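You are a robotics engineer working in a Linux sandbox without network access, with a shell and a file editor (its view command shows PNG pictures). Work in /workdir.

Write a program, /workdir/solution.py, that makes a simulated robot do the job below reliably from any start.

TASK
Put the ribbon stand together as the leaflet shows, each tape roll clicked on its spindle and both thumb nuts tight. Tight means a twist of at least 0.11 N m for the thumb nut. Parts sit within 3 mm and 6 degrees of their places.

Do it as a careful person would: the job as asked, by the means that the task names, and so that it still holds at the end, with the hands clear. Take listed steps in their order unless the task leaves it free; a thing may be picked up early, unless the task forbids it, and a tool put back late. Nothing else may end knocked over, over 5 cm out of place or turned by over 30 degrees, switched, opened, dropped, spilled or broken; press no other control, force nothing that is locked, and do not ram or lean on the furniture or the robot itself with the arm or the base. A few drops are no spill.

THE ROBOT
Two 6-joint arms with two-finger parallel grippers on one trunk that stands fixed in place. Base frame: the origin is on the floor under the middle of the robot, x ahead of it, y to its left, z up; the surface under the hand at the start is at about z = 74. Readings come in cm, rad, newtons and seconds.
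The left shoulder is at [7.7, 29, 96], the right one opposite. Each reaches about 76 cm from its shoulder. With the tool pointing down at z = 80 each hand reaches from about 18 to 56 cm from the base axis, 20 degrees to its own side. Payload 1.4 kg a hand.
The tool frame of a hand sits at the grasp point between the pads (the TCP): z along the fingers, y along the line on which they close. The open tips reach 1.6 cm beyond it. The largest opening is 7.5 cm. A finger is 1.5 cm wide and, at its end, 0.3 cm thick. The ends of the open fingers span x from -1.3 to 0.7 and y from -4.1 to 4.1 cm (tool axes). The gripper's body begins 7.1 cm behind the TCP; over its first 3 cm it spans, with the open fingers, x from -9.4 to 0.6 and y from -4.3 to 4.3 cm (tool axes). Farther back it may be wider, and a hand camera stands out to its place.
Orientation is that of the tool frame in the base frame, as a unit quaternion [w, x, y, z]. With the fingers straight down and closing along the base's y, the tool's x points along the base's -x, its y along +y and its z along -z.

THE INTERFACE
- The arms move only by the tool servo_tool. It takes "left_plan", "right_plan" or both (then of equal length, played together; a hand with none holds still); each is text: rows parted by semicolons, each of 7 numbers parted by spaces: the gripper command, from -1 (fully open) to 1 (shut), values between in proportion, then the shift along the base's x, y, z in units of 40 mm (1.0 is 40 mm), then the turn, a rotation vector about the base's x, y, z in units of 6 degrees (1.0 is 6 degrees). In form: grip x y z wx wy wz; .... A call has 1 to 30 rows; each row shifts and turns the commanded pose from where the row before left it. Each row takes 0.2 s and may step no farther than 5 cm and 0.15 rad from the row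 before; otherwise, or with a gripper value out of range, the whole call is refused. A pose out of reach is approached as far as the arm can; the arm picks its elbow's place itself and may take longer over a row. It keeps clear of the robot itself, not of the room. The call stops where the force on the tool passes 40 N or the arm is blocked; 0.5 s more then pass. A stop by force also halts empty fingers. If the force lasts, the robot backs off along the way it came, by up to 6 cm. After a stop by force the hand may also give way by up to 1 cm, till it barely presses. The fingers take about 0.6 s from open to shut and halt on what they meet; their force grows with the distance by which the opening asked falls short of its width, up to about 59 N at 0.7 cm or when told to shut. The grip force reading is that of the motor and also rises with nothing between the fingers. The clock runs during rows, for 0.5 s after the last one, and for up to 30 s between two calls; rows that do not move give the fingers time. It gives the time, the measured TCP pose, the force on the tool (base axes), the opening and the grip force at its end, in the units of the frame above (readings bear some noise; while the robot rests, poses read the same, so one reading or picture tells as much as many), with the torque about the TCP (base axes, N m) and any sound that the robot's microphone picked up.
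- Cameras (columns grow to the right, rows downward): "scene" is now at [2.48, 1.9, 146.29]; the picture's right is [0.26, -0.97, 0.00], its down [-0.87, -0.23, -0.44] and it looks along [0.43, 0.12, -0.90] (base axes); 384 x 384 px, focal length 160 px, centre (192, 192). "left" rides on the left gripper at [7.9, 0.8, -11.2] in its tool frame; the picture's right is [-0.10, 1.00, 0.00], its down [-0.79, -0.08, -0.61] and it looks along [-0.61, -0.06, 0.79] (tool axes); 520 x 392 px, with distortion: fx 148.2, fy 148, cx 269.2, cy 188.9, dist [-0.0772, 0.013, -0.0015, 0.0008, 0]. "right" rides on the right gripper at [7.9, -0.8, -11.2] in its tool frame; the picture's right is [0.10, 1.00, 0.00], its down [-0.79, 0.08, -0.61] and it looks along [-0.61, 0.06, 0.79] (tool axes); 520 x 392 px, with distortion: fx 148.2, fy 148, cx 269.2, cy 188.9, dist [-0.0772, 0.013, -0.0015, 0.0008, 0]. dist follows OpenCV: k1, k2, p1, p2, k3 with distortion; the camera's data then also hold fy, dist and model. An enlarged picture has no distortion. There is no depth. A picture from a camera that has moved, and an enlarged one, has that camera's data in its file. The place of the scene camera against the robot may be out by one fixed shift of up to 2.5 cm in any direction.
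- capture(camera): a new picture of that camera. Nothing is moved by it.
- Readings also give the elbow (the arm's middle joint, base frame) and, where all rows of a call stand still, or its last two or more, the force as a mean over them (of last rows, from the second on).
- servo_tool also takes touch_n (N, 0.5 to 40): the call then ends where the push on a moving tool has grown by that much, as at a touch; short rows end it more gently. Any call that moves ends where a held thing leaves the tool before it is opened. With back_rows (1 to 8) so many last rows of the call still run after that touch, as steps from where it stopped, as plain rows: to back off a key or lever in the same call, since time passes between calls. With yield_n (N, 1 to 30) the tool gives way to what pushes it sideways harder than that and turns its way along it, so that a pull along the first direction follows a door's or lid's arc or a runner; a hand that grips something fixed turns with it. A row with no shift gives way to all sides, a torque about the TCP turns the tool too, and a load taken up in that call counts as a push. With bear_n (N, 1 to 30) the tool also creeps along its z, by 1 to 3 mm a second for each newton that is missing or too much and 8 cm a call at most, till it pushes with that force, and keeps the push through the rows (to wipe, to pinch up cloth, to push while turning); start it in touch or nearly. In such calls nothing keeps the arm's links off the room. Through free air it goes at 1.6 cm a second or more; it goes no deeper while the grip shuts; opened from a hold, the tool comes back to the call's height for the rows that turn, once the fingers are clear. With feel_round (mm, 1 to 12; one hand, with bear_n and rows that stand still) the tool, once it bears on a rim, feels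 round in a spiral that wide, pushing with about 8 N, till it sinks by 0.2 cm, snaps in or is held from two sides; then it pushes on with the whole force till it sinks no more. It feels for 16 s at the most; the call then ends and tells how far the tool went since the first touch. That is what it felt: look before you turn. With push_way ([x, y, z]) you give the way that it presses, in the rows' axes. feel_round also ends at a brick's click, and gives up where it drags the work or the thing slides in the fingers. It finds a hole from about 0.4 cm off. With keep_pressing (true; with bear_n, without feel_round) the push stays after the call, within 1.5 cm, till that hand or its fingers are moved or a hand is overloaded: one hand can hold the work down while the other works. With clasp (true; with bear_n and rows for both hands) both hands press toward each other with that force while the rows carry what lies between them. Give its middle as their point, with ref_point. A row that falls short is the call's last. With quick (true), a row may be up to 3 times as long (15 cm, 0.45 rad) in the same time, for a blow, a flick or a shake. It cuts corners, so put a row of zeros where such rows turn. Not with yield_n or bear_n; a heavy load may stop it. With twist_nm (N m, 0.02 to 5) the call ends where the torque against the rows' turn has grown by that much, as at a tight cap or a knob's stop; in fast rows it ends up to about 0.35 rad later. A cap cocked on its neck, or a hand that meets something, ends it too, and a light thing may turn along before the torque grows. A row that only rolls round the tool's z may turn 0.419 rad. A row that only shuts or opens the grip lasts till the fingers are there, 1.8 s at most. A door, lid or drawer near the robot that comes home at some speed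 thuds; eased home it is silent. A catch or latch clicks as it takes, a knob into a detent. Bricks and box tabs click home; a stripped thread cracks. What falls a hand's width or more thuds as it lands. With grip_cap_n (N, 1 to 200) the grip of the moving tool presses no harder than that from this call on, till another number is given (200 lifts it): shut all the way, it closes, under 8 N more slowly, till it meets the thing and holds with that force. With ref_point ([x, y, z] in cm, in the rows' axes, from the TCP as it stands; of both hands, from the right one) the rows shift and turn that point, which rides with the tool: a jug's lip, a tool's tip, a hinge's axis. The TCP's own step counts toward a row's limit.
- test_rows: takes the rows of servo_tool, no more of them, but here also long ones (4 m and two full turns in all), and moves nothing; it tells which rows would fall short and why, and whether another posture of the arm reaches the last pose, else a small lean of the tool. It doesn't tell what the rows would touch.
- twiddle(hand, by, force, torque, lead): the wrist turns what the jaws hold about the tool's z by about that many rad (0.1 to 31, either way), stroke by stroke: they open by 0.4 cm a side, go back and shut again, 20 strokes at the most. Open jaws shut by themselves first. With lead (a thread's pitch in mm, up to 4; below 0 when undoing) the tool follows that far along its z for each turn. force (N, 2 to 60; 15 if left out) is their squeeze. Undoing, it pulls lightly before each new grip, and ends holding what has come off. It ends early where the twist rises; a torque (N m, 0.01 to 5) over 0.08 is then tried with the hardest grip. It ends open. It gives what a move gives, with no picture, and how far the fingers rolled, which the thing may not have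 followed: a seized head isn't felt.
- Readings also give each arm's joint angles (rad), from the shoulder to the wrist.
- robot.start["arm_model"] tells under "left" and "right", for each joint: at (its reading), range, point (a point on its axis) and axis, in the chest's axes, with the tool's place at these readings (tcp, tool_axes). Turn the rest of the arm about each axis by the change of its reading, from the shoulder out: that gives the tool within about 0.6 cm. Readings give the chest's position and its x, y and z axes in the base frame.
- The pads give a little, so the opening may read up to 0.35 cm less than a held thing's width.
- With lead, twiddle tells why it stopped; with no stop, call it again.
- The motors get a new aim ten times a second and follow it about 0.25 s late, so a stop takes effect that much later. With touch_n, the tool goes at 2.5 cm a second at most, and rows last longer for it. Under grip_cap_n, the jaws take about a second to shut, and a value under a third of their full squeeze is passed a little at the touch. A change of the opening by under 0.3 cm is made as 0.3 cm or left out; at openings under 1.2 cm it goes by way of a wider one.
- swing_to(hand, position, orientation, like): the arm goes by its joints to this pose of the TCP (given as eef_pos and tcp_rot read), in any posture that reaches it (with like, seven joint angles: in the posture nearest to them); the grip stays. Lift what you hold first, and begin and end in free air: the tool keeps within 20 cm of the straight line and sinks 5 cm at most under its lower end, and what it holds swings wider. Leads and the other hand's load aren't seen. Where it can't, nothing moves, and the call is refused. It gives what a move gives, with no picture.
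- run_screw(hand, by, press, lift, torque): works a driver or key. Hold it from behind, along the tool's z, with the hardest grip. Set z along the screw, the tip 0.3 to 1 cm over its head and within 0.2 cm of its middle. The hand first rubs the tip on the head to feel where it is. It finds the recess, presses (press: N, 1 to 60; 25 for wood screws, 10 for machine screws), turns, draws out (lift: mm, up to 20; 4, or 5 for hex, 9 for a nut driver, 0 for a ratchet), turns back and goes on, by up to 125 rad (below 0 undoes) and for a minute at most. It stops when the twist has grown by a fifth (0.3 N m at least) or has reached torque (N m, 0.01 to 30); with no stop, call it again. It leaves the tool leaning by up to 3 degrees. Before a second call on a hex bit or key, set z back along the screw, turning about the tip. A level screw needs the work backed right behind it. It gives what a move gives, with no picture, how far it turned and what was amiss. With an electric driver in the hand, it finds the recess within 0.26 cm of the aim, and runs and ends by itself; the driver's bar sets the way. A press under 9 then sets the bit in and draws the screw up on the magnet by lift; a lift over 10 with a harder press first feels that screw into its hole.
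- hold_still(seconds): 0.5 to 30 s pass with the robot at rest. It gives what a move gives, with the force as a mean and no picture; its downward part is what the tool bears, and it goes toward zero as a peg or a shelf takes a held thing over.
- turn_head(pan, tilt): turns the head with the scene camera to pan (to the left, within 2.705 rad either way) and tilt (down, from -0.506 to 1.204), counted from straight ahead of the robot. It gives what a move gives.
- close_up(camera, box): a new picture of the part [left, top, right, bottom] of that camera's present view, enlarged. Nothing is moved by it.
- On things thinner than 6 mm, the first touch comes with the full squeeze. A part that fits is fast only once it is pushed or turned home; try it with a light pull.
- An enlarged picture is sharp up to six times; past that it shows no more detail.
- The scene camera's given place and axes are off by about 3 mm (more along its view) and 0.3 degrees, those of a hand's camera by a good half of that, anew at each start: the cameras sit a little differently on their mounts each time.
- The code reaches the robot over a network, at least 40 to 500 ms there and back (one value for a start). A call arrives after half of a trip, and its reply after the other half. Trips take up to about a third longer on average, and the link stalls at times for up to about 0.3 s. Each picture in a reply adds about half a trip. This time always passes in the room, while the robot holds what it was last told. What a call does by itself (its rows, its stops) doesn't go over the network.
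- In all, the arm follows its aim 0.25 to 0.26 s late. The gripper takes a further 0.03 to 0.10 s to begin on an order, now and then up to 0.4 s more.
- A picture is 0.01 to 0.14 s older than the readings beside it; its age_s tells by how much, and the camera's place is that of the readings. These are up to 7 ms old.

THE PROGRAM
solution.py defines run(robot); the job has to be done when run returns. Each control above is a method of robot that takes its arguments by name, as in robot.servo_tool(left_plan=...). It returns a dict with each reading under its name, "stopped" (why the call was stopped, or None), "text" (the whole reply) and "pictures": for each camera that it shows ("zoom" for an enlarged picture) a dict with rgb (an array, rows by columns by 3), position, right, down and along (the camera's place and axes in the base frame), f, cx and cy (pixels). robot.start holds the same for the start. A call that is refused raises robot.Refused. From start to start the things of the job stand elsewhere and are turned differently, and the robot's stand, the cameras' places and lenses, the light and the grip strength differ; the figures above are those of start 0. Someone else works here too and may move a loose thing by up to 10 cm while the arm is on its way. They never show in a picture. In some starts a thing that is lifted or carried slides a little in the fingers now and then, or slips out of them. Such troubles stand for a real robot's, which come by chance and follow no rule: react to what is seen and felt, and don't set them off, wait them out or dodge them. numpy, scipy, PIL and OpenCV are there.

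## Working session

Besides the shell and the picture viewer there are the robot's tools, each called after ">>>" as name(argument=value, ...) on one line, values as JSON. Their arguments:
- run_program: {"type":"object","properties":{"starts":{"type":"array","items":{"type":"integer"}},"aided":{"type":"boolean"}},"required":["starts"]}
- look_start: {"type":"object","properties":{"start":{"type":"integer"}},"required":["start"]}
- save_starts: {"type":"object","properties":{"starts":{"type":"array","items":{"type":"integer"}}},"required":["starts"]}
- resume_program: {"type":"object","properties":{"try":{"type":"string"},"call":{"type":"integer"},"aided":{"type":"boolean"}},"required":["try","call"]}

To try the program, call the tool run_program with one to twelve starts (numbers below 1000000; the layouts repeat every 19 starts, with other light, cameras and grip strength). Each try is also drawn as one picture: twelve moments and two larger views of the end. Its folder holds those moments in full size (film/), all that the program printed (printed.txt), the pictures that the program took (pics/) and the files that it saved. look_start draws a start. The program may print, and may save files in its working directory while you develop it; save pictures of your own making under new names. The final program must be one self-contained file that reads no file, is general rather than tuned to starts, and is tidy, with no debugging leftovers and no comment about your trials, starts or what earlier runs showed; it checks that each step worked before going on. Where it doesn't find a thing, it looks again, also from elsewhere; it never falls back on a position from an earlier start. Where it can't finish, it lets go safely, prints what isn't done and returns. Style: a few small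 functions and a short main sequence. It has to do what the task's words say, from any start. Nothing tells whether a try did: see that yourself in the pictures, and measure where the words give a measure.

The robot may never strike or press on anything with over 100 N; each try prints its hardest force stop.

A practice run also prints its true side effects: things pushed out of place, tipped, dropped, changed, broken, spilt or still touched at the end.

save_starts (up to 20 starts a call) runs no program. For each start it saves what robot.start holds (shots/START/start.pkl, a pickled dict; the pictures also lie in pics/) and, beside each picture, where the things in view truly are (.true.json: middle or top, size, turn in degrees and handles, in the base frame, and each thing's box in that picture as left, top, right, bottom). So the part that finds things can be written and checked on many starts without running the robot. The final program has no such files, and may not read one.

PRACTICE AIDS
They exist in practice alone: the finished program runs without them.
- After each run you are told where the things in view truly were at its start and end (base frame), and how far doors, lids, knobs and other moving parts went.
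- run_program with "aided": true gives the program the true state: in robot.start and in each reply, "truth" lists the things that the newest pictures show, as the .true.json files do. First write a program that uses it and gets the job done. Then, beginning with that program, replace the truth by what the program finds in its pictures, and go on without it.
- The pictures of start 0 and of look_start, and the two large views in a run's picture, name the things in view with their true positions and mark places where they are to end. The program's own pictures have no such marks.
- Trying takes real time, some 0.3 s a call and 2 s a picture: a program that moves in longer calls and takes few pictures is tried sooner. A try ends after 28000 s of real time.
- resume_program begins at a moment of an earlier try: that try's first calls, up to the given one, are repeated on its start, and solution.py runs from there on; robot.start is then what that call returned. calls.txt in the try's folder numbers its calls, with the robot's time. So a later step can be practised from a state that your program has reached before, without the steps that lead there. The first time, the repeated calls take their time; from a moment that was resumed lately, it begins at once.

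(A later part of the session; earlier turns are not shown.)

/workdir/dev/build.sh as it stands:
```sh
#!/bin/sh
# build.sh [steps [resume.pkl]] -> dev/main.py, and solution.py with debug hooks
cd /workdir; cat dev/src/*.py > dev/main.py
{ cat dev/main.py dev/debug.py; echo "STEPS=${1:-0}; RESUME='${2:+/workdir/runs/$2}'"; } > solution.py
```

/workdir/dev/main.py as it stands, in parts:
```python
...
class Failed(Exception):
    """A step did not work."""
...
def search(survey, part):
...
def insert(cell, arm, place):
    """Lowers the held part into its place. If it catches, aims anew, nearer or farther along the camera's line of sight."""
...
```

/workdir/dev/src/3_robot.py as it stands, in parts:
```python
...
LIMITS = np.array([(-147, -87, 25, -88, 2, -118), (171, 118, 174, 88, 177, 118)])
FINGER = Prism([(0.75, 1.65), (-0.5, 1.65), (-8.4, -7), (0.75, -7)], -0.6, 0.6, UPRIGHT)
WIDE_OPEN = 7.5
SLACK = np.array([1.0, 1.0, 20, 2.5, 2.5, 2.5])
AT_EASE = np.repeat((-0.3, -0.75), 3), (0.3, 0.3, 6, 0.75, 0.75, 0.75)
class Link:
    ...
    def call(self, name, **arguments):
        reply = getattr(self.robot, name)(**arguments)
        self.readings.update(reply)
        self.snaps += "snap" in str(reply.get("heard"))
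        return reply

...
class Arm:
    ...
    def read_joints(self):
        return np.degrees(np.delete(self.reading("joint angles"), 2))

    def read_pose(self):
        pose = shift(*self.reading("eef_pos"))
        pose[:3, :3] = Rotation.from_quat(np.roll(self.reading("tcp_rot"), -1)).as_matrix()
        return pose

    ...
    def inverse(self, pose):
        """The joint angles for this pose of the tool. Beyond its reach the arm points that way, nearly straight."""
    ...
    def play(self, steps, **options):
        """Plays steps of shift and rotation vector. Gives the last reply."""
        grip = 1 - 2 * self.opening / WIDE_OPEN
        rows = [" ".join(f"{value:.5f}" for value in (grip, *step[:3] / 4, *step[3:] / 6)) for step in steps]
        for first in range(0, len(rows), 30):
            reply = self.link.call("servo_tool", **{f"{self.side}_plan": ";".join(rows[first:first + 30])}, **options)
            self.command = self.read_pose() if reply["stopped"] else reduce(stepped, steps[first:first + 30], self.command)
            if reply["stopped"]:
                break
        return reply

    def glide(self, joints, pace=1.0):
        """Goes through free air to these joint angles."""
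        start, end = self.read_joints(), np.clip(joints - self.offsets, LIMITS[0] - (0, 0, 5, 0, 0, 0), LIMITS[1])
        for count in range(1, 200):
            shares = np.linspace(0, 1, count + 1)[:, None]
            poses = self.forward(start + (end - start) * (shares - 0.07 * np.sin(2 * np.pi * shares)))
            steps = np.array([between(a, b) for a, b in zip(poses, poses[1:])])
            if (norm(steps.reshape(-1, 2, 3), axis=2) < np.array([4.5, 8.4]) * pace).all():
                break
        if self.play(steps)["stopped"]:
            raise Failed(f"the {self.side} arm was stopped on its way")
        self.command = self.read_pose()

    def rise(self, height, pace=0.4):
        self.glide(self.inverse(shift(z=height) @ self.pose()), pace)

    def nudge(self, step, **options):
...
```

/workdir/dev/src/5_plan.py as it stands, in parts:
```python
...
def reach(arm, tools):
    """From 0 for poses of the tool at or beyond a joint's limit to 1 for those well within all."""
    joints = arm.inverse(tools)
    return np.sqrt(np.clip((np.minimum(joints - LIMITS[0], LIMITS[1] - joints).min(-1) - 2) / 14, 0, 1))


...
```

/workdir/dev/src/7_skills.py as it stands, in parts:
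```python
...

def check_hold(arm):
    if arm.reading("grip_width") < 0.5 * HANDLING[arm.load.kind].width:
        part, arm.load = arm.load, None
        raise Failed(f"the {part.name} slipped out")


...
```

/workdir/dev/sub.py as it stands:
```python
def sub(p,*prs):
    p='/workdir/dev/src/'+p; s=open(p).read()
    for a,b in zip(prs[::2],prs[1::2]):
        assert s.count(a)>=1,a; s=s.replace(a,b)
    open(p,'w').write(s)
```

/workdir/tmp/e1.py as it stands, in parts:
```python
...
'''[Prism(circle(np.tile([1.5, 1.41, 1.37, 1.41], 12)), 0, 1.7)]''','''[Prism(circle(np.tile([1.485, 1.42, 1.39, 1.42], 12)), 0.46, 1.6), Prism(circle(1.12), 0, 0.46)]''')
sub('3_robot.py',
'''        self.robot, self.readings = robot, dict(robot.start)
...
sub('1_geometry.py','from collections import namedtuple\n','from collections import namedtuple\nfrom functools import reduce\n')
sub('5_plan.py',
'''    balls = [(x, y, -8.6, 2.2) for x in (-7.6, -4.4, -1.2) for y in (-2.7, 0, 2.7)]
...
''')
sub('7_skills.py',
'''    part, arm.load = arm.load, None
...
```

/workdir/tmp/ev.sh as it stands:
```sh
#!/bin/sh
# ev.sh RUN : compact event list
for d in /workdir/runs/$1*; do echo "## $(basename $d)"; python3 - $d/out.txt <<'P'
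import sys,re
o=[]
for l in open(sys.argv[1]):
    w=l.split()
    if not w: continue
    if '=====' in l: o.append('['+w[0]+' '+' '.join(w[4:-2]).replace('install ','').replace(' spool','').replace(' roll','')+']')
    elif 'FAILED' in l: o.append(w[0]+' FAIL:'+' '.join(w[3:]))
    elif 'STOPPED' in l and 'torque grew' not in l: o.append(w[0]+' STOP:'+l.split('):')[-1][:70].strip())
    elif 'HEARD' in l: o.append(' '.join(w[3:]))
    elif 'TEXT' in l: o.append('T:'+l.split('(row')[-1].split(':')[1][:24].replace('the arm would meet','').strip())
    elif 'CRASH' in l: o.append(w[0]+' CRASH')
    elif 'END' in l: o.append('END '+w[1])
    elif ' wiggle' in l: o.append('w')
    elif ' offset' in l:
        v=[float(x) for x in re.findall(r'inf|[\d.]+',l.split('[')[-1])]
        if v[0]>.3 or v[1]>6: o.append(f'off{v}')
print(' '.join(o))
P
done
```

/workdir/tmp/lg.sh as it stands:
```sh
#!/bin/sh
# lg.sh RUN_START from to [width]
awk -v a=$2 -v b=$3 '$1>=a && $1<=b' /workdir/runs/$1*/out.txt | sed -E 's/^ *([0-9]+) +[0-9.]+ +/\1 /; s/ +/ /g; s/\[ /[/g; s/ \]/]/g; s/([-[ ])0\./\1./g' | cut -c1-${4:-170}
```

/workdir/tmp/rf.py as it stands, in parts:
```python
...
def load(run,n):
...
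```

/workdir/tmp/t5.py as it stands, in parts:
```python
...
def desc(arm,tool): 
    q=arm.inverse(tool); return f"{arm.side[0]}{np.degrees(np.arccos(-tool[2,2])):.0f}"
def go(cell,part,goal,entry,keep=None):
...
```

```bash
cd /workdir && cp -r dev/src tmp/src_035 && cat > tmp/e.py <<'E'
import sys; sys.path.insert(0,'/workdir/dev')
from sub import sub
sub('5_plan.py','''    """From 0 for poses of the tool at or beyond a joint's limit to 1 for those well within all."""
    joints = arm.inverse(tools)
    return np.sqrt(np.clip((np.minimum(joints - LIMITS[0], LIMITS[1] - joints).min(-1) - 2) / 14, 0, 1))
''','''    """From 0 for poses of the tool at or beyond a joint's limit to 1 for those well within all, with the elbow well bent."""
    joints = arm.inverse(tools)
    within = np.clip((np.minimum(joints - LIMITS[0], LIMITS[1] - joints).min(-1) - 2) / 14, 0, 1)
    return np.sqrt(within) * np.clip((joints[..., ELBOW] - 27) / 28, 0, 1)
''')
sub('3_robot.py','''WIDE_OPEN = 7.5
''','''ELBOW, WIDE_OPEN = 2, 7.5
''','''        """Goes through free air to these joint angles."""
        start, end = self.read_joints(), np.clip(joints - self.offsets, LIMITS[0] - (0, 0, 5, 0, 0, 0), LIMITS[1])
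        for count in range(1, 200):
''','''        """Goes through free air to these joint angles. A stretched arm is hard to control, so the elbow stays bent."""
        joints = joints + max(42 - joints[ELBOW], 0) * np.array([0, -0.5, 1, -0.5, 0, 0])
        start, end = self.read_joints(), np.clip(joints - self.offsets, *LIMITS)
        for count in range(1 + int(abs(end - start)[ELBOW] / 7), 200):
''','''            raise Failed(f"the {self.side} arm was stopped on its way")
        self.command = self.read_pose()
''','''            raise Failed(f"the {self.side} arm was stopped on its way")
        for _ in range(3):
            if abs(self.read_joints() - end).max() > 1.5 and self.is_moving():
                self.play(np.zeros((1, 6)))
        self.command = self.read_pose()
''')
E
grep -n "age_s\|hold_still" -r dev/*.py | head; python3 - <<'E'
import pickle,glob
s=pickle.load(open('/workdir/runs/005_start3/log.pkl','rb'))
print(type(s), (s.keys() if isinstance(s,dict) else len(s)))
e=s[0] if isinstance(s,list) else list(s.values())[0]
print(e.keys() if isinstance(e,dict) else type(e))
E
head -5 runs/035_start204/calls.txt; ls runs/035_start204 | head; ls runs/035_start204/pics | head -3; cat runs/035_start204/pics/$(ls runs/035_start204/pics | grep json | sed -n 20p)
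```

```text
dev/pt.py:43:        s.r=s.robot.hold_still(seconds=.5); return np.array(s.r.get(h+'_mean force',s.r[h+'_force']))
<class 'list'> 9
dict_keys(['tag', 'cam', 'pic', 'state', 'truth'])
1 1.2 s turn_head
2 2.5 s servo_tool
3 5.1 s servo_tool
4 5.2 s capture
5 5.4 s close_up
calls.txt
film
film.png
out.txt
ov
pics
printed.txt
solution.py
st
000_left.json
000_left.png
000_right.json
{"position": [21.51, 15.19, 97.98], "right": [0.1719, 0.9845, -0.0344], "down": [0.4682, -0.051, 0.8821], "along": [0.8667, -0.1678, -0.4697], "f": 349.3, "cx": 385.2, "cy": 316.6, "age_s": 0.107}
```

```bash
cd /workdir && cat > tmp/cr.py <<'E'
import sys,re,glob,numpy as np
np.set_printoptions(precision=2,suppress=True)
num=lambda s:np.array(s.replace(',',' ').split(),float)
R=[]
for f in sorted(sum([glob.glob(f'/workdir/runs/{a}*/out.txt') for a in sys.argv[1:]],[])):
    for l in open(f):
        m=re.search(r'cross \[\d+\] \w+ err \[(.*?)\] q \[(.*?)\]',l)
        if m: e=num(m[1]); q=num(m[2]); R.append((q[2],np.linalg.norm(e[:3]),np.linalg.norm(e[3:])))
R=np.array(R)
for a,b in((20,35),(35,42),(42,50),(50,60),(60,75),(75,100),(100,180)):
    s=R[(R[:,0]>=a)&(R[:,0]<b)]
    if len(s): print(a,b,len(s),np.percentile(s[:,1],[50,90,100]),np.percentile(s[:,2],[50,90,100]))
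E
python3 tmp/cr.py 035
```

```text
20 35 16 [0.42 1.08 1.8 ] [0.58 2.14 3.38]
35 42 38 [0.45 1.16 1.9 ] [0.66 1.29 2.62]
42 50 42 [0.53 1.23 2.53] [0.56 1.8  3.92]
50 60 53 [0.42 0.7  1.09] [0.5  0.96 1.37]
60 75 45 [0.32 0.62 0.82] [0.5  0.79 0.92]
75 100 197 [0.34 0.58 0.94] [0.52 0.84 1.82]
100 180 136 [0.34 0.49 0.7 ] [0.53 0.86 1.1 ]
```

```bash
cd /workdir && cat > tmp/e.py <<'E'
import sys; sys.path.insert(0,'/workdir/dev')
from sub import sub
sub('5_plan.py','''    """From 0 for poses of the tool at or beyond a joint's limit to 1 for those well within all."""
    joints = arm.inverse(tools)
    return np.sqrt(np.clip((np.minimum(joints - LIMITS[0], LIMITS[1] - joints).min(-1) - 2) / 14, 0, 1))
''','''    """From 0 for poses of the tool at or beyond a joint's limit to 1 for those well within all, with the elbow well bent."""
    joints = arm.inverse(tools)
    within = np.clip((np.minimum(joints - LIMITS[0], LIMITS[1] - joints).min(-1) - 2) / 14, 0, 1)
    return np.sqrt(within) * np.clip((joints[..., ELBOW] - 27) / 28, 0, 1)
''')
sub('3_robot.py','''WIDE_OPEN = 7.5
''','''ELBOW, WIDE_OPEN = 2, 7.5
''','''        """Goes through free air to these joint angles."""
        start, end = self.read_joints(), np.clip(joints - self.offsets, LIMITS[0] - (0, 0, 5, 0, 0, 0), LIMITS[1])
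        for count in range(1, 200):
''','''        """Goes through free air to these joint angles. A stretched arm is hard to control, so the elbow stays bent."""
        joints = joints + max(42 - joints[ELBOW], 0) * np.array([0, -0.5, 1, -0.5, 0, 0])
        start, end = self.read_joints(), np.clip(joints - self.offsets, *LIMITS)
        for count in range(1 + int(abs(end - start)[ELBOW] / 7), 200):
''','''            if reply["stopped"]:
                break
        return reply
''','''            if reply["stopped"]:
                break
        if self.read_joints()[ELBOW] < 55:
            self.come_to_rest()
        return reply

    def come_to_rest(self):
        for _ in range(4):
            joints = self.read_joints()
            self.link.call("hold_still", seconds=0.5)
            if abs(self.read_joints() - joints).max() < 0.3:
                break
''')
sub('7_skills.py','''        check_hold(arm)
        if left < (place.leeway if radius != 0.7 else min(place.leeway, place.entry - 0.5)):
            return True
''','''        check_hold(arm)
        if left < (place.leeway if radius != 0.7 else min(place.leeway, place.entry - 0.5)):
            return left > -0.5
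''')
E
python3 tmp/e.py && sh dev/build.sh && cd tmp && sed -i 's/return f"{arm.side\[0\]}{np.degrees(np.arccos(-tool\[2,2\])):.0f}"/return f"{arm.side[0]}{np.degrees(np.arccos(-tool[2,2])):.0f}"/' t5.py && (timeout 560 python3 t5.py 0 1 2 3 4 5 6 7 8 9 > o1.txt 2>&1 & timeout 560 python3 t5.py 10 11 12 13 14 15 16 17 18 > o2.txt 2>&1; wait; cat o1.txt o2.txt)
```

```text
0 base [43.7 15.2] 15 -> [40. 15.] 25 [] cost 1.3 (array([1.]), array([0.08])) 1s
    carry 1.00 che1:r10(0.85) che2:r20(0.44) che3:r30(0.41) bar1:r10(0.62) redl:l12(0.55)|l50~(0.20)l0(0.72) grel:r12(0.62)|l50~(0.23)l0(0.72) pinl:l0(0.74) goll:l0(0.81) rin1:l0(0.53) rin2:l20(0.25) purl:l0(0.84) teal:l0(0.84) nut1:l0(0.71) nut2:l0(0.71) 4s
/workdir/tmp/t5.py:5: RuntimeWarning: invalid value encountered in arccos
  q=arm.inverse(tool); return f"{arm.side[0]}{np.degrees(np.arccos(-tool[2,2])):.0f}"
1 base [39.51 -0.5 ] -92 -> [39.51 -0.5 ] -92 [] cost 0.1 (array([1.]), array([0.08])) 1s
    carry 1.00 che1:r30(0.59) che2:r20(0.44) che3:r10(0.52) bar1:r10(0.62) redl:r0(0.69)|l45~(0.22)l0(0.72) grel:r0(0.71)|l50~(0.19)l0(0.72) pinl:l10(0.65) goll:l20(0.58) rin1:r0(0.53) rin2:r0(0.53) purl:l0(0.84) teal:l20(0.65) nut1:l20(0.53) nut2:rnan(0.71) 4s
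2 base [53.6  4.8] -47 -> [40.  16.5] 13 ['nut 1'] cost 4.5 (array([0.91]), array([0.1])) 1s
    nut 1:l0~(0.50) carry 0.17 che1:r20(0.75) che2:r20(0.42) che3:r30(0.41) bar1:r10(0.62) redl:r0(0.69)|r45~(0.23)l0(0.72) grel:r0(0.71)|r45~(0.25)l0(0.72) pinl:l0(0.74) goll:l0(0.77) rin1:l20(0.35) rin2:l38(0.18) purl:l45(0.15) teal:l20(0.65) nut1:l0(0.71) nut2:lnan(0.71) 9s
3 base [40.51  6.  ] -90 -> [40.51  6.  ] -90 [] cost 0.9 (array([0.98]), array([0.9])) 1s
    carry 1.00 che1:l45(0.25) che2:r38(0.28) che3:r30(0.41) bar1:r20(0.53) redl:r0(0.69)|l50~(0.21)l0(0.72) grel:r12(0.62)|l45~(0.24)l0(0.72) pinl:l0(0.74) goll:l0(0.79) rin1:r0(0.53) rin2:r0(0.53) purl:l0(0.84) teal:l0(0.82) nut1:l0(0.71) nut2:l0(0.67) 4s
4 base [55.59 12.49] -91 -> [38.  10.5] -81 ['red roll', 'nut 2'] cost 5.2 (array([0.88]), array([1.09])) 1s
    red roll:l0~(0.58) nut 2:l0~(0.50) carry 0.80 che1:r45(0.19) che2:r38(0.27) che3:r30(0.41) bar1:r20(0.50) redl:l30(0.36)|l45~(0.22)l0(0.72) grel:l54(0.05)|l45~(0.25)l0(0.72) pinl:l54(0.02) goll:l30(0.43) rin1:r0(0.42) rin2:r0(0.53) purl:l0(0.84) teal:l45(0.24) nut1:l0(0.71) nut2:l0(0.71) 11s
5 base [51.8 -4.1] -91 -> [44. -6.] -91 ['purple spool', 'nut 2'] cost 3.7 (array([0.88]), array([0.02])) 2s
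    purple spool:l0~(0.71) nut 2:r0~(0.50) carry 0.83 che1:r20(0.74) che2:r20(0.44) che3:r10(0.50) bar1:r0(0.65) redl:r0(0.69)|l50~(0.21)l12(0.69) grel:r0(0.71)|r50~(0.24)r160(0.65) pinl:l20(0.40) goll:l30(0.24) rin1:r0(0.53) rin2:r0(0.53) purl:r0(0.84) teal:l38(0.35) nut1:l30(0.39) nut2:r0(0.71) 14s
6 base [40.5  1. ] -90 -> [40.5  1. ] -90 [] cost 1.1 (array([0.49]), array([0.11])) 1s
    carry 1.00 che1:r30(0.58) che2:r20(0.43) che3:r20(0.48) bar1:r10(0.62) redl:l24(0.23)|l45~(0.22)l0(0.72) grel:r0(0.71)|l50~(0.23)l0(0.72) pinl:l0(0.66) goll:l20(0.50) rin1:r0(0.53) rin2:r0(0.53) purl:l0(0.84) teal:l30(0.49) nut1:l0(0.71) nut2:l20(0.53) 4s
7 base [45.8  0. ] -92 -> [41.   4.5] -82 ['red roll'] cost 3.3 (array([0.71]), array([0.31])) 2s
    red roll:l0~(0.58) carry 0.95 che1:r38(0.43) che2:r30(0.38) che3:r20(0.48) bar1:r10(0.57) redl:r0(0.69)|l45~(0.22)l0(0.72) grel:r0(0.71)|r50~(0.23)l0(0.72) pinl:l0(0.74) goll:l20(0.58) rin1:r0(0.53) rin2:r0(0.53) purl:l0(0.84) teal:l30(0.38) nut1:r38(0.28) nut2:r0(0.61) 7s
8 base [52.8  0.1] 2 -> [38. 12.] 2 ['red roll', 'green roll', 'nut 1'] cost 5.7 (array([0.78]), array([0.03])) 1s
    red roll:l0~(0.58) green roll:l0~(0.58) nut 1:l0~(0.50) carry 0.36 che1:r20(0.73) che2:r20(0.44) che3:r20(0.48) bar1:r0(0.65) redl:l30(0.36)|l45~(0.22)l0(0.72) grel:l45(0.17)|l50~(0.23)l0(0.72) pinl:l38(0.16) goll:l10(0.73) rin1:l20(0.32) rin2:r38(0.18) purl:l0(0.84) teal:l0(0.84) nut1:l0(0.71) nut2:l0(0.71) 17s
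9 base [45.5  6. ] -90 -> [35.   7.5] -70 ['red roll', 'nut 2'] cost 3.8 (array([1.]), array([0.09])) 1s
    red roll:l0~(0.58) nut 2:l0~(0.50) carry 0.95 che1:r30(0.59) che2:r20(0.44) che3:r20(0.48) bar1:r10(0.62) redl:l12(0.53)|l45~(0.22)l0(0.72) grel:r0(0.71)|l45~(0.25)l0(0.72) pinl:l20(0.49) goll:l0(0.81) rin1:l0(0.53) rin2:r0(0.53) purl:l0(0.84) teal:l0(0.84) nut1:l30(0.39) nut2:l0(0.71) 13s
10 base [50.5  1. ] -90 -> [37.  13.5] -60 ['gold spool'] cost 3.8 (array([1.]), array([0.52])) 2s
    gold spool:l0~(0.71) carry 0.73 che1:r38(0.43) che2:r30(0.32) che3:r30(0.41) bar1:r20(0.46) redl:r0(0.69)|l45~(0.22)l0(0.72) grel:r0(0.71)|r50~(0.23)l0(0.72) pinl:l12(0.53) goll:l0(0.81) rin1:r20(0.34) rin2:r0(0.40) purl:l0(0.84) teal:l0(0.84) nut1:l30(0.39) nut2:l12(0.58) 7s
11 base [44.3   5.01] -91 -> [40.  6.] -91 [] cost 2.0 (array([1.]), array([0.87])) 1s
    carry 0.95 che1:l45(0.26) che2:r38(0.28) che3:r30(0.41) bar1:r20(0.53) redl:l12(0.54)|l45~(0.22)l0(0.72) grel:r0(0.71)|l45~(0.25)l0(0.72) pinl:l30(0.38) goll:l0(0.81) rin1:l0(0.53) rin2:r0(0.53) purl:l0(0.81) teal:l30(0.48) nut1:l0(0.71) nut2:l0(0.71) 4s
12 base [46.5 14.5] -91 -> [39.  13.5] -81 ['teal spool'] cost 3.0 (array([1.]), array([0.64])) 1s
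    teal spool:l0~(0.71) carry 1.00 che1:l30(0.59) che2:l38(0.25) che3:r38(0.29) bar1:l20(0.55) redl:l0(0.69)|l45~(0.23)l0(0.72) grel:l12(0.37)|l45~(0.25)l0(0.72) pinl:l0(0.74) goll:l30(0.49) rin1:l0(0.53) rin2:r0(0.53) purl:l0(0.84) teal:l0(0.84) nut1:l30(0.39) nut2:l0(0.71) 9s
13 base [40.5  1. ] -90 -> [40.5  1. ] -90 [] cost 1.1 (array([0.49]), array([0.11])) 1s
    carry 1.00 che1:r30(0.58) che2:r20(0.43) che3:r20(0.48) bar1:r10(0.62) redl:l24(0.35)|l45~(0.22)l0(0.72) grel:r0(0.71)|l45~(0.24)l0(0.72) pinl:l0(0.62) goll:l20(0.58) rin1:r0(0.53) rin2:r0(0.53) purl:l0(0.84) teal:r20(0.56) nut1:l0(0.71) nut2:r12(0.60) 3s
14 base [44.4  0.7] -86 -> [39.  0.] -96 [] cost 1.4 (array([1.]), array([0.08])) 1s
    carry 0.95 che1:r30(0.59) che2:r20(0.44) che3:r10(0.52) bar1:r10(0.63) redl:r20(0.51)|l45~(0.22)l0(0.72) grel:r30(0.39)|l50~(0.22)l0(0.72) pinl:l38(0.21) goll:r0(0.78) rin1:r0(0.53) rin2:r0(0.53) purl:l0(0.84) teal:l20(0.65) nut1:l0(0.71) nut2:l30(0.39) 4s
/workdir/tmp/t5.py:5: RuntimeWarning: invalid value encountered in arccos
  q=arm.inverse(tool); return f"{arm.side[0]}{np.degrees(np.arccos(-tool[2,2])):.0f}"
15 base [44.61  4.  ] -88 -> [39.   4.5] -78 ['green roll'] cost 2.5 (array([1.]), array([0.1])) 1s
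    green roll:l0~(0.58) carry 0.95 che1:r30(0.59) che2:r20(0.41) che3:r20(0.48) bar1:r10(0.62) redl:l20(0.45)|l45~(0.22)l0(0.72) grel:l38(0.25)|l45~(0.24)l0(0.72) pinl:l0(0.74) goll:l30(0.47) rin1:rnan(0.53) rin2:rnan(0.53) purl:l0(0.84) teal:l20(0.65) nut1:l30(0.39) nut2:l0(0.66) 7s
16 base [38.9  13.79] -98 -> [38.9  13.79] -98 [] cost 1.0 (array([1.]), array([0.99])) 1s
    carry 1.00 che1:l30(0.59) che2:l38(0.28) che3:l45(0.15) bar1:l20(0.55) redl:l0(0.69)|l50~(0.22)l180(0.74) grel:r12(0.62)|l45~(0.22)l170(0.73) pinl:l0(0.74) goll:l0(0.81) rin1:l0(0.53) rin2:r0(0.53) purl:l0(0.84) teal:l20(0.65) nut1:l0(0.71) 4s
17 base [50.5  1. ] -90 -> [40.  -1.5] -90 ['green roll'] cost 2.6 (array([1.]), array([0.04])) 2s
    green roll:l0~(0.58) carry 0.73 che1:r20(0.66) che2:r20(0.44) che3:r10(0.52) bar1:r0(0.65) redl:r0(0.69)|l45~(0.22)l0(0.72) grel:l0~(0.58)r0(0.71)|l50~(0.18)l0(0.72) pinl:l10(0.65) goll:l20(0.52) rin1:r0(0.53) rin2:r0(0.53) purl:l30(0.49) teal:l50(0.14) nut1:l38(0.28) nut2:r0(0.71) 11s
18 base [47.9 11.6] 109 -> [43.  10.5] 49 ['green roll'] cost 3.5 (array([0.88]), array([0.17])) 2s
    green roll:l0~(0.58) carry 1.00 che1:r20(0.75) che2:r20(0.44) che3:r10(0.32) bar1:r10(0.62) redl:r0(0.69)|l50~(0.21)l180(0.74) grel:l30(0.38)|l45~(0.25)l180(0.74) pinl:l0(0.70) goll:l0(0.78) rin1:l0(0.53) rin2:l20(0.33) purl:l0(0.84) teal:l20(0.65) nut1:l0(0.71) nut2:l0(0.71) 8s
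```

```bash
cd /workdir && rm -f dev/NONUTS && sh dev/build.sh
```

```text
(no output)
```

>>> run_program(starts=[304,306,308,312,318,319,321,322], aided=true)

```text
start 304: the program ran to its end; ended at 1087 s after 953 calls; force stops 0; side effects: none; picture: runs/039_start304/film.png
truly, at the start (base frame, cm): ribbon stand base middle [43.7, 15.2, 78.3], turned 15.0 degrees; stand cheek middle [49.6, -10.6, 77.7], turned -90.0 degrees; stand cheek middle [49.5, -14.8, 77.7], turned -90.0 degrees; stand cheek middle [49.5, -19.0, 77.7], turned -90.0 degrees; tear bar middle [40.9, -15.7, 76.5], turned -90.0 degrees; tape spindle middle [36.2, -11.7, 77.0], turned -90.0 degrees; tape spindle middle [36.1, -19.2, 77.0], turned -90.0 degrees; pink ribbon spool middle [35.5, 44.8, 75.1], turned 28.0 degrees; gold ribbon spool middle [26.4, 33.9, 75.1], turned -58.0 degrees; purple ribbon spool middle [54.9, 37.1, 75.1], turned 141.0 degrees; teal ribbon spool middle [42.3, 32.5, 75.1], turned 143.0 degrees; spacer ring middle [30.2, -11.6, 77.0], turned -90.0 degrees; spacer ring middle [30.1, -19.1, 77.0], turned -90.0 degrees; red tape roll middle [23.2, 19.1, 74.9], turned -91.0 degrees; green tape roll middle [20.7, -3.2, 74.9], turned -67.0 degrees; thumb nut middle [30.8, 0.9, 74.9], turned -21.0 degrees
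truly, at the end (base frame, cm): ribbon stand base middle [41.1, 14.9, 78.3], turned 25.0 degrees; stand cheek middle [31.1, 9.8, 78.1], turned 25.0 degrees; stand cheek middle [34.4, 11.3, 78.1], turned 25.0 degrees; stand cheek middle [37.6, 12.8, 78.1], turned 25.0 degrees; tear bar middle [36.3, 7.1, 80.0], turned -155.0 degrees; tape spindle middle [31.9, 12.5, 80.2], turned -65.0 degrees; tape spindle middle [35.2, 14.0, 80.2], turned -65.0 degrees; pink ribbon spool middle [42.6, 16.0, 77.3], turned -51.0 degrees; gold ribbon spool middle [49.2, 19.1, 77.3], turned 179.0 degrees; purple ribbon spool middle [42.5, 16.0, 80.3], turned 2.0 degrees; teal ribbon spool middle [49.2, 19.3, 80.3], turned 168.0 degrees; spacer ring middle [42.5, 16.1, 78.8], turned -85.0 degrees; spacer ring middle [49.2, 19.1, 78.8], turned -65.0 degrees; red tape roll middle [31.9, 12.5, 80.2], turned 115.0 degrees; green tape roll middle [35.2, 14.0, 80.2], turned -65.0 degrees; thumb nut middle [49.2, 19.2, 82.5], turned 100.0 degrees

start 306: the program ran to its end; ended at 1448 s after 1068 calls; force stops 0; side effects: none; picture: runs/039_start306/film.png
truly, at the start (base frame, cm): ribbon stand base middle [53.6, 4.8, 78.3], turned -47.0 degrees; stand cheek middle [53.2, -15.3, 77.7], turned -93.0 degrees; stand cheek middle [53.0, -19.5, 77.7], turned -93.0 degrees; stand cheek middle [52.7, -23.7, 77.7], turned -93.0 degrees; tear bar middle [44.3, -20.1, 76.5], turned -93.0 degrees; tape spindle middle [39.7, -15.8, 77.0], turned -93.0 degrees; tape spindle middle [39.3, -23.3, 77.0], turned -93.0 degrees; pink ribbon spool middle [38.0, 27.9, 75.1], turned 139.0 degrees; gold ribbon spool middle [45.2, 37.7, 75.1], turned -94.0 degrees; purple ribbon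 spool middle [71.3, 36.5, 75.1], turned 111.0 degrees; teal ribbon spool middle [58.2, 30.5, 75.1], turned -55.0 degrees; spacer ring middle [33.7, -15.5, 77.0], turned -93.0 degrees; spacer ring middle [33.3, -23.0, 77.0], turned -93.0 degrees; red tape roll middle [33.5, 3.1, 74.9], turned -86.0 degrees; green tape roll middle [35.0, -5.7, 74.9], turned 90.0 degrees; thumb nut middle [34.7, 11.7, 74.9], turned -72.0 degrees
truly, at the end (base frame, cm): ribbon stand base middle [40.5, 14.3, 78.3], turned -12.0 degrees; stand cheek middle [29.4, 16.3, 78.1], turned -12.0 degrees; stand cheek middle [33.0, 15.5, 78.1], turned -12.0 degrees; stand cheek middle [36.5, 14.7, 78.1], turned -12.0 degrees; tear bar middle [32.0, 11.1, 80.0], turned 168.0 degrees; tape spindle middle [31.8, 18.1, 80.2], turned -102.0 degrees; tape spindle middle [35.3, 17.3, 80.2], turned -103.0 degrees; pink ribbon spool middle [42.2, 14.4, 77.3], turned 143.0 degrees; gold ribbon spool middle [49.6, 12.8, 77.3], turned -151.0 degrees; purple ribbon spool middle [42.3, 14.5, 80.3], turned 56.0 degrees; teal ribbon spool middle [49.6, 12.9, 80.3], turned 80.0 degrees; spacer ring middle [42.3, 14.3, 78.8], turned 2.0 degrees; spacer ring middle [49.6, 12.8, 78.8], turned -56.0 degrees; red tape roll middle [31.8, 18.1, 80.2], turned -102.0 degrees; green tape roll middle [35.3, 17.3, 80.2], turned -103.0 degrees; thumb nut middle [42.3, 14.4, 82.5], turned 78.0 degrees

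start 308: the program ran to its end; ended at 1534 s after 1249 calls; force stops 0; side effects: none; picture: runs/039_start308/film.png
truly, at the start (base frame, cm): ribbon stand base middle [55.6, 12.5, 78.3], turned -91.0 degrees; stand cheek middle [58.4, -6.3, 77.7], turned -85.0 degrees; stand cheek middle [58.8, -10.4, 77.7], turned -85.0 degrees; stand cheek middle [59.1, -14.6, 77.7], turned -85.0 degrees; tear bar middle [50.3, -12.2, 76.5], turned -85.0 degrees; tape spindle middle [45.2, -8.6, 77.0], turned -85.0 degrees; tape spindle middle [45.8, -16.1, 77.0], turned -85.0 degrees; pink ribbon spool middle [73.9, 37.3, 75.1], turned -79.0 degrees; gold ribbon spool middle [64.6, 35.5, 75.1], turned 151.0 degrees; purple ribbon spool middle [51.8, 34.6, 75.1], turned 138.0 degrees; teal ribbon spool middle [70.0, 26.0, 75.1], turned 150.0 degrees; spacer ring middle [39.2, -9.2, 77.0], turned -85.0 degrees; spacer ring middle [39.8, -16.6, 77.0], turned -85.0 degrees; red tape roll middle [41.3, 13.4, 74.9], turned -12.0 degrees; green tape roll middle [70.5, 6.7, 74.9], turned -146.0 degrees; thumb nut middle [35.3, 20.2, 74.9], turned 178.0 degrees
truly, at the end (base frame, cm): ribbon stand base middle [37.5, 12.1, 78.3], turned -89.0 degrees; stand cheek middle [36.9, 23.2, 78.1], turned -89.0 degrees; stand cheek middle [37.0, 19.6, 78.1], turned -89.0 degrees; stand cheek middle [37.0, 16.0, 78.1], turned -89.0 degrees; tear bar middle [32.4, 19.5, 80.0], turned -89.0 degrees; tape spindle middle [39.2, 21.4, 80.2], turned -179.0 degrees; tape spindle middle [39.2, 17.8, 80.2], turned -179.0 degrees; pink ribbon spool middle [38.0, 10.2, 77.3], turned -32.0 degrees; gold ribbon spool middle [38.2, 2.8, 77.3], turned -165.0 degrees;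 purple ribbon spool middle [38.1, 10.2, 80.3], turned 137.0 degrees; teal ribbon spool middle [38.2, 2.9, 80.3], turned 33.0 degrees; spacer ring middle [38.1, 10.2, 78.8], turned -88.0 degrees; spacer ring middle [38.2, 2.8, 78.8], turned -88.0 degrees; red tape roll middle [39.2, 21.4, 80.2], turned -179.0 degrees; green tape roll middle [39.2, 17.8, 80.2], turned -179.0 degrees; thumb nut middle [38.2, 2.9, 82.5], turned 92.0 degrees

start 312: the program ran to its end; ended at 1441 s after 1113 calls; force stops 0; side effects: none; picture: runs/039_start312/film.png
truly, at the start (base frame, cm): ribbon stand base middle [52.8, 0.1, 78.3], turned 2.0 degrees; stand cheek middle [55.4, -12.0, 77.7], turned -86.0 degrees; stand cheek middle [55.7, -16.2, 77.7], turned -86.0 degrees; stand cheek middle [56.0, -20.4, 77.7], turned -86.0 degrees; tear bar middle [47.2, -17.9, 76.5], turned -86.0 degrees; tape spindle middle [42.1, -14.2, 77.0], turned -86.0 degrees; tape spindle middle [42.7, -21.7, 77.0], turned -86.0 degrees; gold ribbon spool middle [45.0, 23.4, 75.1], turned 173.0 degrees; purple ribbon spool middle [33.7, 31.3, 75.1], turned 116.0 degrees; teal ribbon spool middle [47.8, 33.4, 75.1], turned 56.0 degrees; spacer ring middle [36.1, -14.7, 77.0], turned -86.0 degrees; spacer ring middle [36.7, -22.1, 77.0], turned -86.0 degrees; red tape roll middle [37.2, 14.3, 74.9], turned 134.0 degrees; green tape roll middle [51.8, 14.6, 74.9], turned -112.0 degrees; thumb nut middle [34.2, 6.5, 74.9], turned 63.0 degrees; thumb nut middle [28.1, -10.5, 74.9], turned -59.0 degrees
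truly, at the end (base frame, cm): ribbon stand base middle [37.9, 12.8, 78.3], turned 3.0 degrees; stand cheek middle [26.7, 11.8, 78.1], turned 3.0 degrees; stand cheek middle [30.3, 12.0, 78.1], turned 3.0 degrees; stand cheek middle [33.9, 12.2, 78.1], turned 3.0 degrees; tear bar middle [30.6, 7.4, 80.0], turned -177.0 degrees; tape spindle middle [28.5, 14.1, 80.2], turned -87.0 degrees; tape spindle middle [32.1, 14.3, 80.2], turned -87.0 degrees; pink ribbon spool middle [39.7, 13.5, 77.3], turned -133.0 degrees; gold ribbon spool middle [47.1, 13.8, 77.3], turned 105.0 degrees; purple ribbon spool middle [39.7, 13.4, 80.3], turned 29.0 degrees; teal ribbon spool middle [47.1, 13.9, 80.3], turned 102.0 degrees; spacer ring middle [39.7, 13.4, 78.8], turned -21.0 degrees; spacer ring middle [47.0, 13.9, 78.8], turned 4.0 degrees; red tape roll middle [28.5, 14.1, 80.2], turned 93.0 degrees; green tape roll middle [32.1, 14.3, 80.2], turned 93.0 degrees; thumb nut middle [47.0, 13.8, 82.5], turned 63.0 degrees

start 318: the program ran to its end; ended at 1217 s after 1085 calls; force stops 0; side effects: none; picture: runs/039_start318/film.png
truly, at the start (base frame, cm): ribbon stand base middle [44.4, 0.7, 78.3], turned -86.0 degrees; stand cheek middle [46.8, -19.2, 77.7], turned -91.0 degrees; stand cheek middle [46.7, -23.4, 77.7], turned -91.0 degrees; stand cheek middle [46.6, -27.6, 77.7], turned -91.0 degrees; tear bar middle [38.1, -24.3, 76.5], turned -91.0 degrees; tape spindle middle [33.4, -20.2, 77.0], turned -91.0 degrees; tape spindle middle [33.2, -27.7, 77.0], turned -91.0 degrees; pink ribbon spool middle [66.7, 28.1, 75.1], turned -92.0 degrees; gold ribbon spool middle [28.6, 6.3, 75.1], turned 148.0 degrees; purple ribbon spool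 middle [50.7, 30.0, 75.1], turned 124.0 degrees; teal ribbon spool middle [57.0, 20.7, 75.1], turned 79.0 degrees; spacer ring middle [27.4, -20.1, 77.0], turned -91.0 degrees; spacer ring middle [27.2, -27.6, 77.0], turned -91.0 degrees; red tape roll middle [28.2, 17.8, 74.9], turned 41.0 degrees; green tape roll middle [59.3, -11.5, 74.9], turned 179.0 degrees; thumb nut middle [57.7, 9.3, 74.9], turned 113.0 degrees
truly, at the end (base frame, cm): ribbon stand base middle [39.8, 3.2, 78.3], turned -87.0 degrees; stand cheek middle [38.8, 14.4, 78.1], turned -87.0 degrees; stand cheek middle [39.0, 10.8, 78.1], turned -87.0 degrees; stand cheek middle [39.2, 7.2, 78.1], turned -87.0 degrees; tear bar middle [34.5, 10.5, 80.0], turned 93.0 degrees; tape spindle middle [41.1, 12.6, 80.2], turned -177.0 degrees; tape spindle middle [41.4, 9.0, 80.2], turned -177.0 degrees; pink ribbon spool middle [40.4, 1.5, 77.3], turned -42.0 degrees; gold ribbon spool middle [40.9, -6.0, 77.3], turned 92.0 degrees; purple ribbon spool middle [40.5, 1.4, 80.3], turned 48.0 degrees; teal ribbon spool middle [40.8, -6.0, 80.3], turned 94.0 degrees; spacer ring middle [40.5, 1.4, 78.8], turned -177.0 degrees; spacer ring middle [40.9, -5.9, 78.8], turned 37.0 degrees; red tape roll middle [41.1, 12.6, 80.2], turned -177.0 degrees; green tape roll middle [41.4, 9.0, 80.2], turned -177.0 degrees; thumb nut middle [40.8, -6.0, 82.5], turned 33.0 degrees

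start 319: the program ran to its end; ended at 1253 s after 1067 calls; force stops 0; side effects: none; picture: runs/039_start319/film.png
truly, at the start (base frame, cm): ribbon stand base middle [44.6, 4.0, 78.3], turned -88.0 degrees; stand cheek middle [47.2, -14.4, 77.7], turned -86.0 degrees; stand cheek middle [47.4, -18.6, 77.7], turned -86.0 degrees; stand cheek middle [47.7, -22.8, 77.7], turned -86.0 degrees; tear bar middle [38.9, -20.1, 76.5], turned -86.0 degrees; tape spindle middle [33.9, -16.5, 77.0], turned -86.0 degrees; tape spindle middle [34.3, -23.9, 77.0], turned -86.0 degrees; pink ribbon spool middle [40.2, 37.6, 75.1], turned 119.0 degrees; gold ribbon spool middle [61.2, 36.0, 75.1], turned 127.0 degrees; purple ribbon spool middle [26.5, 29.7, 75.1], turned 146.0 degrees; teal ribbon spool middle [26.9, 19.3, 75.1], turned -142.0 degrees; spacer ring middle [27.9, -16.8, 77.0], turned -86.0 degrees; spacer ring middle [28.4, -24.3, 77.0], turned -86.0 degrees; red tape roll middle [57.6, 14.4, 74.9], turned 75.0 degrees; green tape roll middle [31.0, 8.4, 74.9], turned 136.0 degrees; thumb nut middle [50.0, 28.3, 74.9], turned 82.0 degrees
truly, at the end (base frame, cm): ribbon stand base middle [36.8, 4.2, 78.3], turned -88.0 degrees; stand cheek middle [36.0, 15.4, 78.1], turned -88.0 degrees; stand cheek middle [36.1, 11.8, 78.1], turned -88.0 degrees; stand cheek middle [36.3, 8.2, 78.1], turned -88.0 degrees; tear bar middle [31.6, 11.7, 80.0], turned -88.0 degrees; tape spindle middle [38.3, 13.6, 80.2], turned -178.0 degrees; tape spindle middle [38.4, 10.1, 80.2], turned -178.0 degrees; pink ribbon spool middle [37.4, 2.4, 77.3], turned -31.0 degrees; gold ribbon spool middle [37.7, -5.1, 77.3], turned -6.0 degrees; purple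 ribbon spool middle [37.4, 2.4, 80.3], turned 131.0 degrees; teal ribbon spool middle [37.7, -4.9, 80.3], turned 128.0 degrees; spacer ring middle [37.4, 2.4, 78.8], turned -45.0 degrees; spacer ring middle [37.7, -4.9, 78.8], turned 33.0 degrees; red tape roll middle [38.3, 13.6, 80.2], turned 2.0 degrees; green tape roll middle [38.4, 10.1, 80.2], turned -178.0 degrees; thumb nut middle [37.7, -5.0, 82.5], turned -59.0 degrees

start 321: the program ran to its end; ended at 1428 s after 1221 calls; force stops 0; side effects: none; picture: runs/039_start321/film.png
truly, at the start (base frame, cm): ribbon stand base middle [50.5, 1.0, 78.3], turned -90.0 degrees; stand cheek middle [48.4, -20.9, 77.7], turned -93.0 degrees; stand cheek middle [48.2, -25.1, 77.7], turned -93.0 degrees; stand cheek middle [47.9, -29.3, 77.7], turned -93.0 degrees; tear bar middle [39.5, -25.6, 76.5], turned -93.0 degrees; tape spindle middle [34.9, -21.4, 77.0], turned -93.0 degrees; tape spindle middle [34.5, -28.8, 77.0], turned -93.0 degrees; pink ribbon spool middle [38.7, 21.7, 75.1], turned -65.0 degrees; gold ribbon spool middle [48.3, 32.3, 75.1], turned -154.0 degrees; purple ribbon spool middle [62.3, 27.6, 75.1], turned -145.0 degrees; teal ribbon spool middle [65.4, 1.0, 75.1], turned -44.0 degrees; spacer ring middle [29.0, -21.0, 77.0], turned -93.0 degrees; spacer ring middle [28.5, -28.5, 77.0], turned -93.0 degrees; red tape roll middle [29.4, 0.3, 74.9], turned 20.0 degrees; green tape roll middle [38.3, -8.1, 74.9], turned 12.0 degrees; thumb nut middle [30.3, 8.8, 74.9], turned 142.0 degrees
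truly, at the end (base frame, cm): ribbon stand base middle [40.4, -1.8, 78.3], turned -97.0 degrees; stand cheek middle [41.5, 9.3, 78.1], turned -97.0 degrees; stand cheek middle [41.0, 5.7, 78.1], turned -97.0 degrees; stand cheek middle [40.6, 2.2, 78.1], turned -97.0 degrees; tear bar middle [36.5, 6.3, 80.0], turned 83.0 degrees; tape spindle middle [43.4, 7.2, 80.2], turned 173.0 degrees; tape spindle middle [43.0, 3.8, 80.2], turned 173.0 degrees; pink ribbon spool middle [40.8, -3.7, 77.3], turned 166.0 degrees; gold ribbon spool middle [39.8, -11.0, 77.3], turned -129.0 degrees; purple ribbon spool middle [40.7, -3.7, 80.3], turned 161.0 degrees; teal ribbon spool middle [39.9, -11.0, 80.3], turned -37.0 degrees; spacer ring middle [40.6, -3.7, 78.8], turned -18.0 degrees; spacer ring middle [39.8, -11.0, 78.8], turned -112.0 degrees; red tape roll middle [43.4, 7.2, 80.2], turned 173.0 degrees; green tape roll middle [43.0, 3.8, 80.2], turned 173.0 degrees; thumb nut middle [39.8, -11.0, 82.5], turned 53.0 degrees

start 322: the program ran to its end; ended at 1338 s after 1011 calls; force stops 0; side effects: none; picture: runs/039_start322/film.png
truly, at the start (base frame, cm): ribbon stand base middle [47.9, 11.6, 78.3], turned 109.0 degrees; stand cheek middle [53.6, -9.9, 77.7], turned -96.0 degrees; stand cheek middle [53.1, -14.1, 77.7], turned -96.0 degrees; stand cheek middle [52.7, -18.2, 77.7], turned -96.0 degrees; tear bar middle [44.5, -14.1, 76.5], turned -96.0 degrees; tape spindle middle [40.2, -9.6, 77.0], turned -96.0 degrees; tape spindle middle [39.3, -17.0, 77.0], turned -96.0 degrees; pink ribbon spool middle [53.0, 43.1, 75.1], turned -73.0 degrees; gold ribbon spool middle [44.5, 33.8, 75.1], turned -60.0 degrees; purple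 ribbon spool middle [31.9, 33.2, 75.1], turned 145.0 degrees; teal ribbon spool middle [58.6, 31.8, 75.1], turned 173.0 degrees; spacer ring middle [34.2, -8.9, 77.0], turned -96.0 degrees; spacer ring middle [33.3, -16.3, 77.0], turned -96.0 degrees; red tape roll middle [26.4, 12.6, 74.9], turned -16.0 degrees; green tape roll middle [29.9, 1.1, 74.9], turned -91.0 degrees; thumb nut middle [33.8, 16.1, 74.9], turned -172.0 degrees
truly, at the end (base frame, cm): ribbon stand base middle [42.8, 11.2, 78.3], turned 59.0 degrees; stand cheek middle [37.3, 1.4, 78.1], turned 59.0 degrees; stand cheek middle [39.2, 4.5, 78.1], turned 59.0 degrees; stand cheek middle [41.0, 7.6, 78.1], turned 59.0 degrees; tear bar middle [43.1, 2.1, 80.0], turned -121.0 degrees; tape spindle middle [36.4, 4.1, 80.2], turned -30.0 degrees; tape spindle middle [38.3, 7.2, 80.2], turned -31.0 degrees; pink ribbon spool middle [43.2, 13.0, 77.3], turned 45.0 degrees; gold ribbon spool middle [47.1, 19.4, 77.3], turned -60.0 degrees; purple ribbon spool middle [43.2, 13.0, 80.3], turned -158.0 degrees; teal ribbon spool middle [47.0, 19.3, 80.3], turned 36.0 degrees; spacer ring middle [43.3, 13.0, 78.8], turned 74.0 degrees; spacer ring middle [47.0, 19.3, 78.8], turned -165.0 degrees; red tape roll middle [36.4, 4.1, 80.2], turned -30.0 degrees; green tape roll middle [38.3, 7.2, 80.2], turned 149.0 degrees; thumb nut middle [47.1, 19.3, 82.5], turned -1.0 degrees
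```

```bash
cd /workdir; sh tmp/ev.sh 039; cat runs/039*/printed.txt | head; cat tmp/st.py
```

```text
## 039_start304
[0 g] [39 g] [47 site_base] [85 cheek 1] off[0.43, 3.65] [120 cheek 2] w w [164 cheek 3] [202 bar 1] [237 red] snap [346 green] snap [453 pink] [496 gold] [543 ring 1] [584 ring 2] w [631 purple] [672 teal] [710 nut 1] w [830 nut 2] w END 1086.5
## 039_start306
[0 g] [33 g] [41 site_base] 89 STOP:the arm was blocked; the commanded pose is now the measured one [118 cheek 1] [160 cheek 2] w [198 cheek 3] w w w w [295 bar 1] w [342 red] snap [445 green] snap [545 pink] [586 gold] [627 ring 1] [672 ring 2] w w [722 purple] [768 teal] [824 nut 1] w [948 nut 2] END 1447.5
## 039_start308
[0 g] [33 g] [41 site_base] [139 cheek 1] [201 cheek 2] [270 cheek 3] [299 bar 1] w w w w w w w w w w [442 red] snap [574 green] 632 FAIL:the green roll did not click snap [745 pink] off[0.16, 6.87] [797 gold] w [853 ring 1] [891 ring 2] [928 purple] [973 teal] [1016 nut 1] w [1133 nut 2] w END 1534.0
## 039_start312
[0 g] [34 g] [42 site_base] [169 cheek 1] [206 cheek 2] w [256 cheek 3] [297 bar 1] [336 red] snap [438 green] 489 FAIL:the green roll did not click snap [609 pink] [660 gold] [703 ring 1] [741 ring 2] [779 purple] [819 teal] [859 nut 1] w [984 nut 2] w END 1441.3
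## 039_start318
[0 g] [34 g] [42 site_base] [86 cheek 1] w [123 cheek 2] [159 cheek 3] [195 bar 1] w [239 red] snap [348 green] w w w w 422 FAIL:the green roll can't be seen in the hand snap [549 pink] [608 gold] off[0.31, 1.07] [652 ring 1] [689 ring 2] [724 purple] 740 STOP:the held thing left the tool; the commanded pose is now the measured thud 740 FAIL:the left arm was stopped on its way [784 teal] w [830 nut 1] w [957 nut 2] w END 1216.6
## 039_start319
[0 g] [37 g] [45 site_base] [113 cheek 1] [150 cheek 2] [189 cheek 3] [230 bar 1] [270 red] snap [372 green] snap T:the arm is stretched; s T:the arm is stretched; s 468 FAIL:the fingers don't get down to the green roll w w [572 pink] [615 gold] [658 ring 1] [697 ring 2] [735 purple] [770 teal] [816 nut 1] w [933 nut 2] w END 1253.0
## 039_start321
[0 g] [37 g] [46 site_base] [130 cheek 1] [170 cheek 2] [205 cheek 3] [244 bar 1] [280 red] snap [381 green] snap [500 pink] [552 gold] 570 STOP:the held thing left the tool; the commanded pose is now the measured 570 FAIL:the left arm was stopped on its way [644 ring 1] [682 ring 2] [718 purple] [758 teal] off[0.29, 7.3] [803 nut 1] w w w w w w w w w w 946 FAIL:the nut 1 does not go in [1097 nut 2] w END 1428.3
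## 039_start322
[0 g] [34 g] [42 site_base] [111 cheek 1] [150 cheek 2] w [187 cheek 3] off[0.34, 2.56] [235 bar 1] w w [278 red] snap [386 green] snap [502 pink] [547 gold] [587 ring 1] [634 ring 2] w [677 purple] [715 teal] [760 nut 1] [888 nut 2] w END 1338.1
import sys,re,glob,collections,numpy as np
R=collections.defaultdict(list)
for f in sorted(sum([glob.glob(f'/workdir/runs/{a}*/out.txt') for a in sys.argv[1:]],[])):
    L=open(f).read().split('\n'); last=None; n=0
    for l in L:
        m=re.search(r'lower \[\d+\] left (\S+)',l)
        if m: last=float(m[1])
        if re.search(r' insert ',l): n=0
        if re.search(r'fit#\d+ (base|tray)',l): n+=1
        m=re.search(r'offset \[\d\] (.*) \[',l)
        if m: R[[k for k in('cheek','bar','roll','spool','ring','nut') if k in m[1]][0]].append((last,(n-1)//2))
for k,v in R.items(): print(k,' '.join(f"{a:.2f}{'*'*(b-1)}" for a,b in v))
```

```bash
cd /workdir && sh tmp/lg.sh 039_start306 66 118 190; echo; sh tmp/lg.sh 039_start312 450 500 170
```

```text
67 cross [2] left err [-.39 -.03 -.2 -.55 .46 .77] q [-44. 3. 96. 80. 90. -45.] lead [. . . . . .]
69 cross [2] right err [-.27 -.3 -.44 -.5 .53 .04] q [35. 56. 58. 28. 84. -8.] lead [. . . . . .]
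70 fit#14 base .80 d [-.09 .2 .15 .12 -.05 .09] | true [53.6, 4.8, 78.3] y-47 t0 err [-.54 1.74 .15]
74 lower [4] left -.22 err [-.01 .13 .22 -.04 -.04 .18] F[6.2 3.8 .1] lead [-. .1 .1 -.1 -.1 .3]
75 fit#15 base .85 d [-.04 -.01 .09 .2 -.02 .06] | true [53.6, 4.8, 78.3] y-47 t0 err [-.58 1.71 .23]
77 lower [2] left -.04 err [.08 .05 .04 .17 -.18 -.01] F[.7 .9 .7] lead [. -. -. .2 -.1 .1]
78 pick [13] [54.29 5.07 79.52] yaw 45 tilt 38 F[-1.8 -1.6 .9] w .97
89 STOPPED servo_tool stopped in row 2 (right hand): the arm was blocked; the commanded pose is now the measured one
102 base down [-1.84 3.14 -.27 3.67 -.16 3.57] [.5 -9.1 1.2] [-.57 1.16 -.25 3.6 . 2.47]
108 take_stock 
111 cross [3] right err [-.22 -.27 -.64 -.27 1.13 -.27] q [-44. 2. 96. 81. 89. -44.] lead [. . . . . .]
118 take_stock [10] base[39.8 15.5] tray[45.7 -18.9] red roll[33. 4.2] green roll[34.8 -4.6] pink spool[37.1 29.2] gold spool[44.2 39.2] purple spool[70.8 38.9] teal spool[57.6 32.5] nut 1[4
118 ===== 4 install cheek 1 real 152
118 route [0] cheek 1 right spot None [.82 1. .75] None
118 pick right cheek 1 

450 pick [12] [54.69 27.68 75.84] yaw -72 tilt 45 F[-.7 -.5 .6] w 5.68
450 insert left 
454 cross [3] left err [-.06 .01 .05 -.13 -.04 -.3] q [56. 60. 58. 18. 102. 14.] lead [. . . . . .]
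456 fit#107 green roll .95 d [-.01 -.25 .05 -.3 .17 .31] | true [42.8, -22.1, 81.0] y106 t1 err [1.1 1.28 .55]
456 fit#108 tray .73 d [.01 -.03 .54 -.25 -.07 .07] 
458 lower [2] left .03 err [-.03 -.13 -.03 -.23 -.13 .04] F[2.3 -4.2 -.1] lead [-.1 .1 .1 .2 .1 -.3]
459 fit#109 green roll .98 d [-.04 . -.09 .07 .01 -.] | true [42.6, -21.8, 79.6] y105 t1 err [1.24 1.34 .54]
459 fit#110 tray .78 d [.13 .1 .02 -.1 -.03 -.07] 
464 lower [5] left -.01 err [-.12 .05 .01 .3 -.01 -.03] F[.9 .1 .1] lead [. .3 -.3 .9 .3 .1]
469 lower [5] left .71 err [-.17 .2 -.85 .56 .34 -.05] F[1.7 -2.8 .2] lead [-.1 .4 -.4 .9 .4 .1]
486 pressed [-2.84 5.05 -10.65 13.86 8.65 -.91] [-3.7 5.7 12.4]
489 FAILED the green roll did not click
489 recover 
491 take_stock 
494 cross [3] left err [.1 .07 -.26 .12 .19 -.37] q [-45. 3. 96. 81. 90. -44.] lead [. . . . . .]
```

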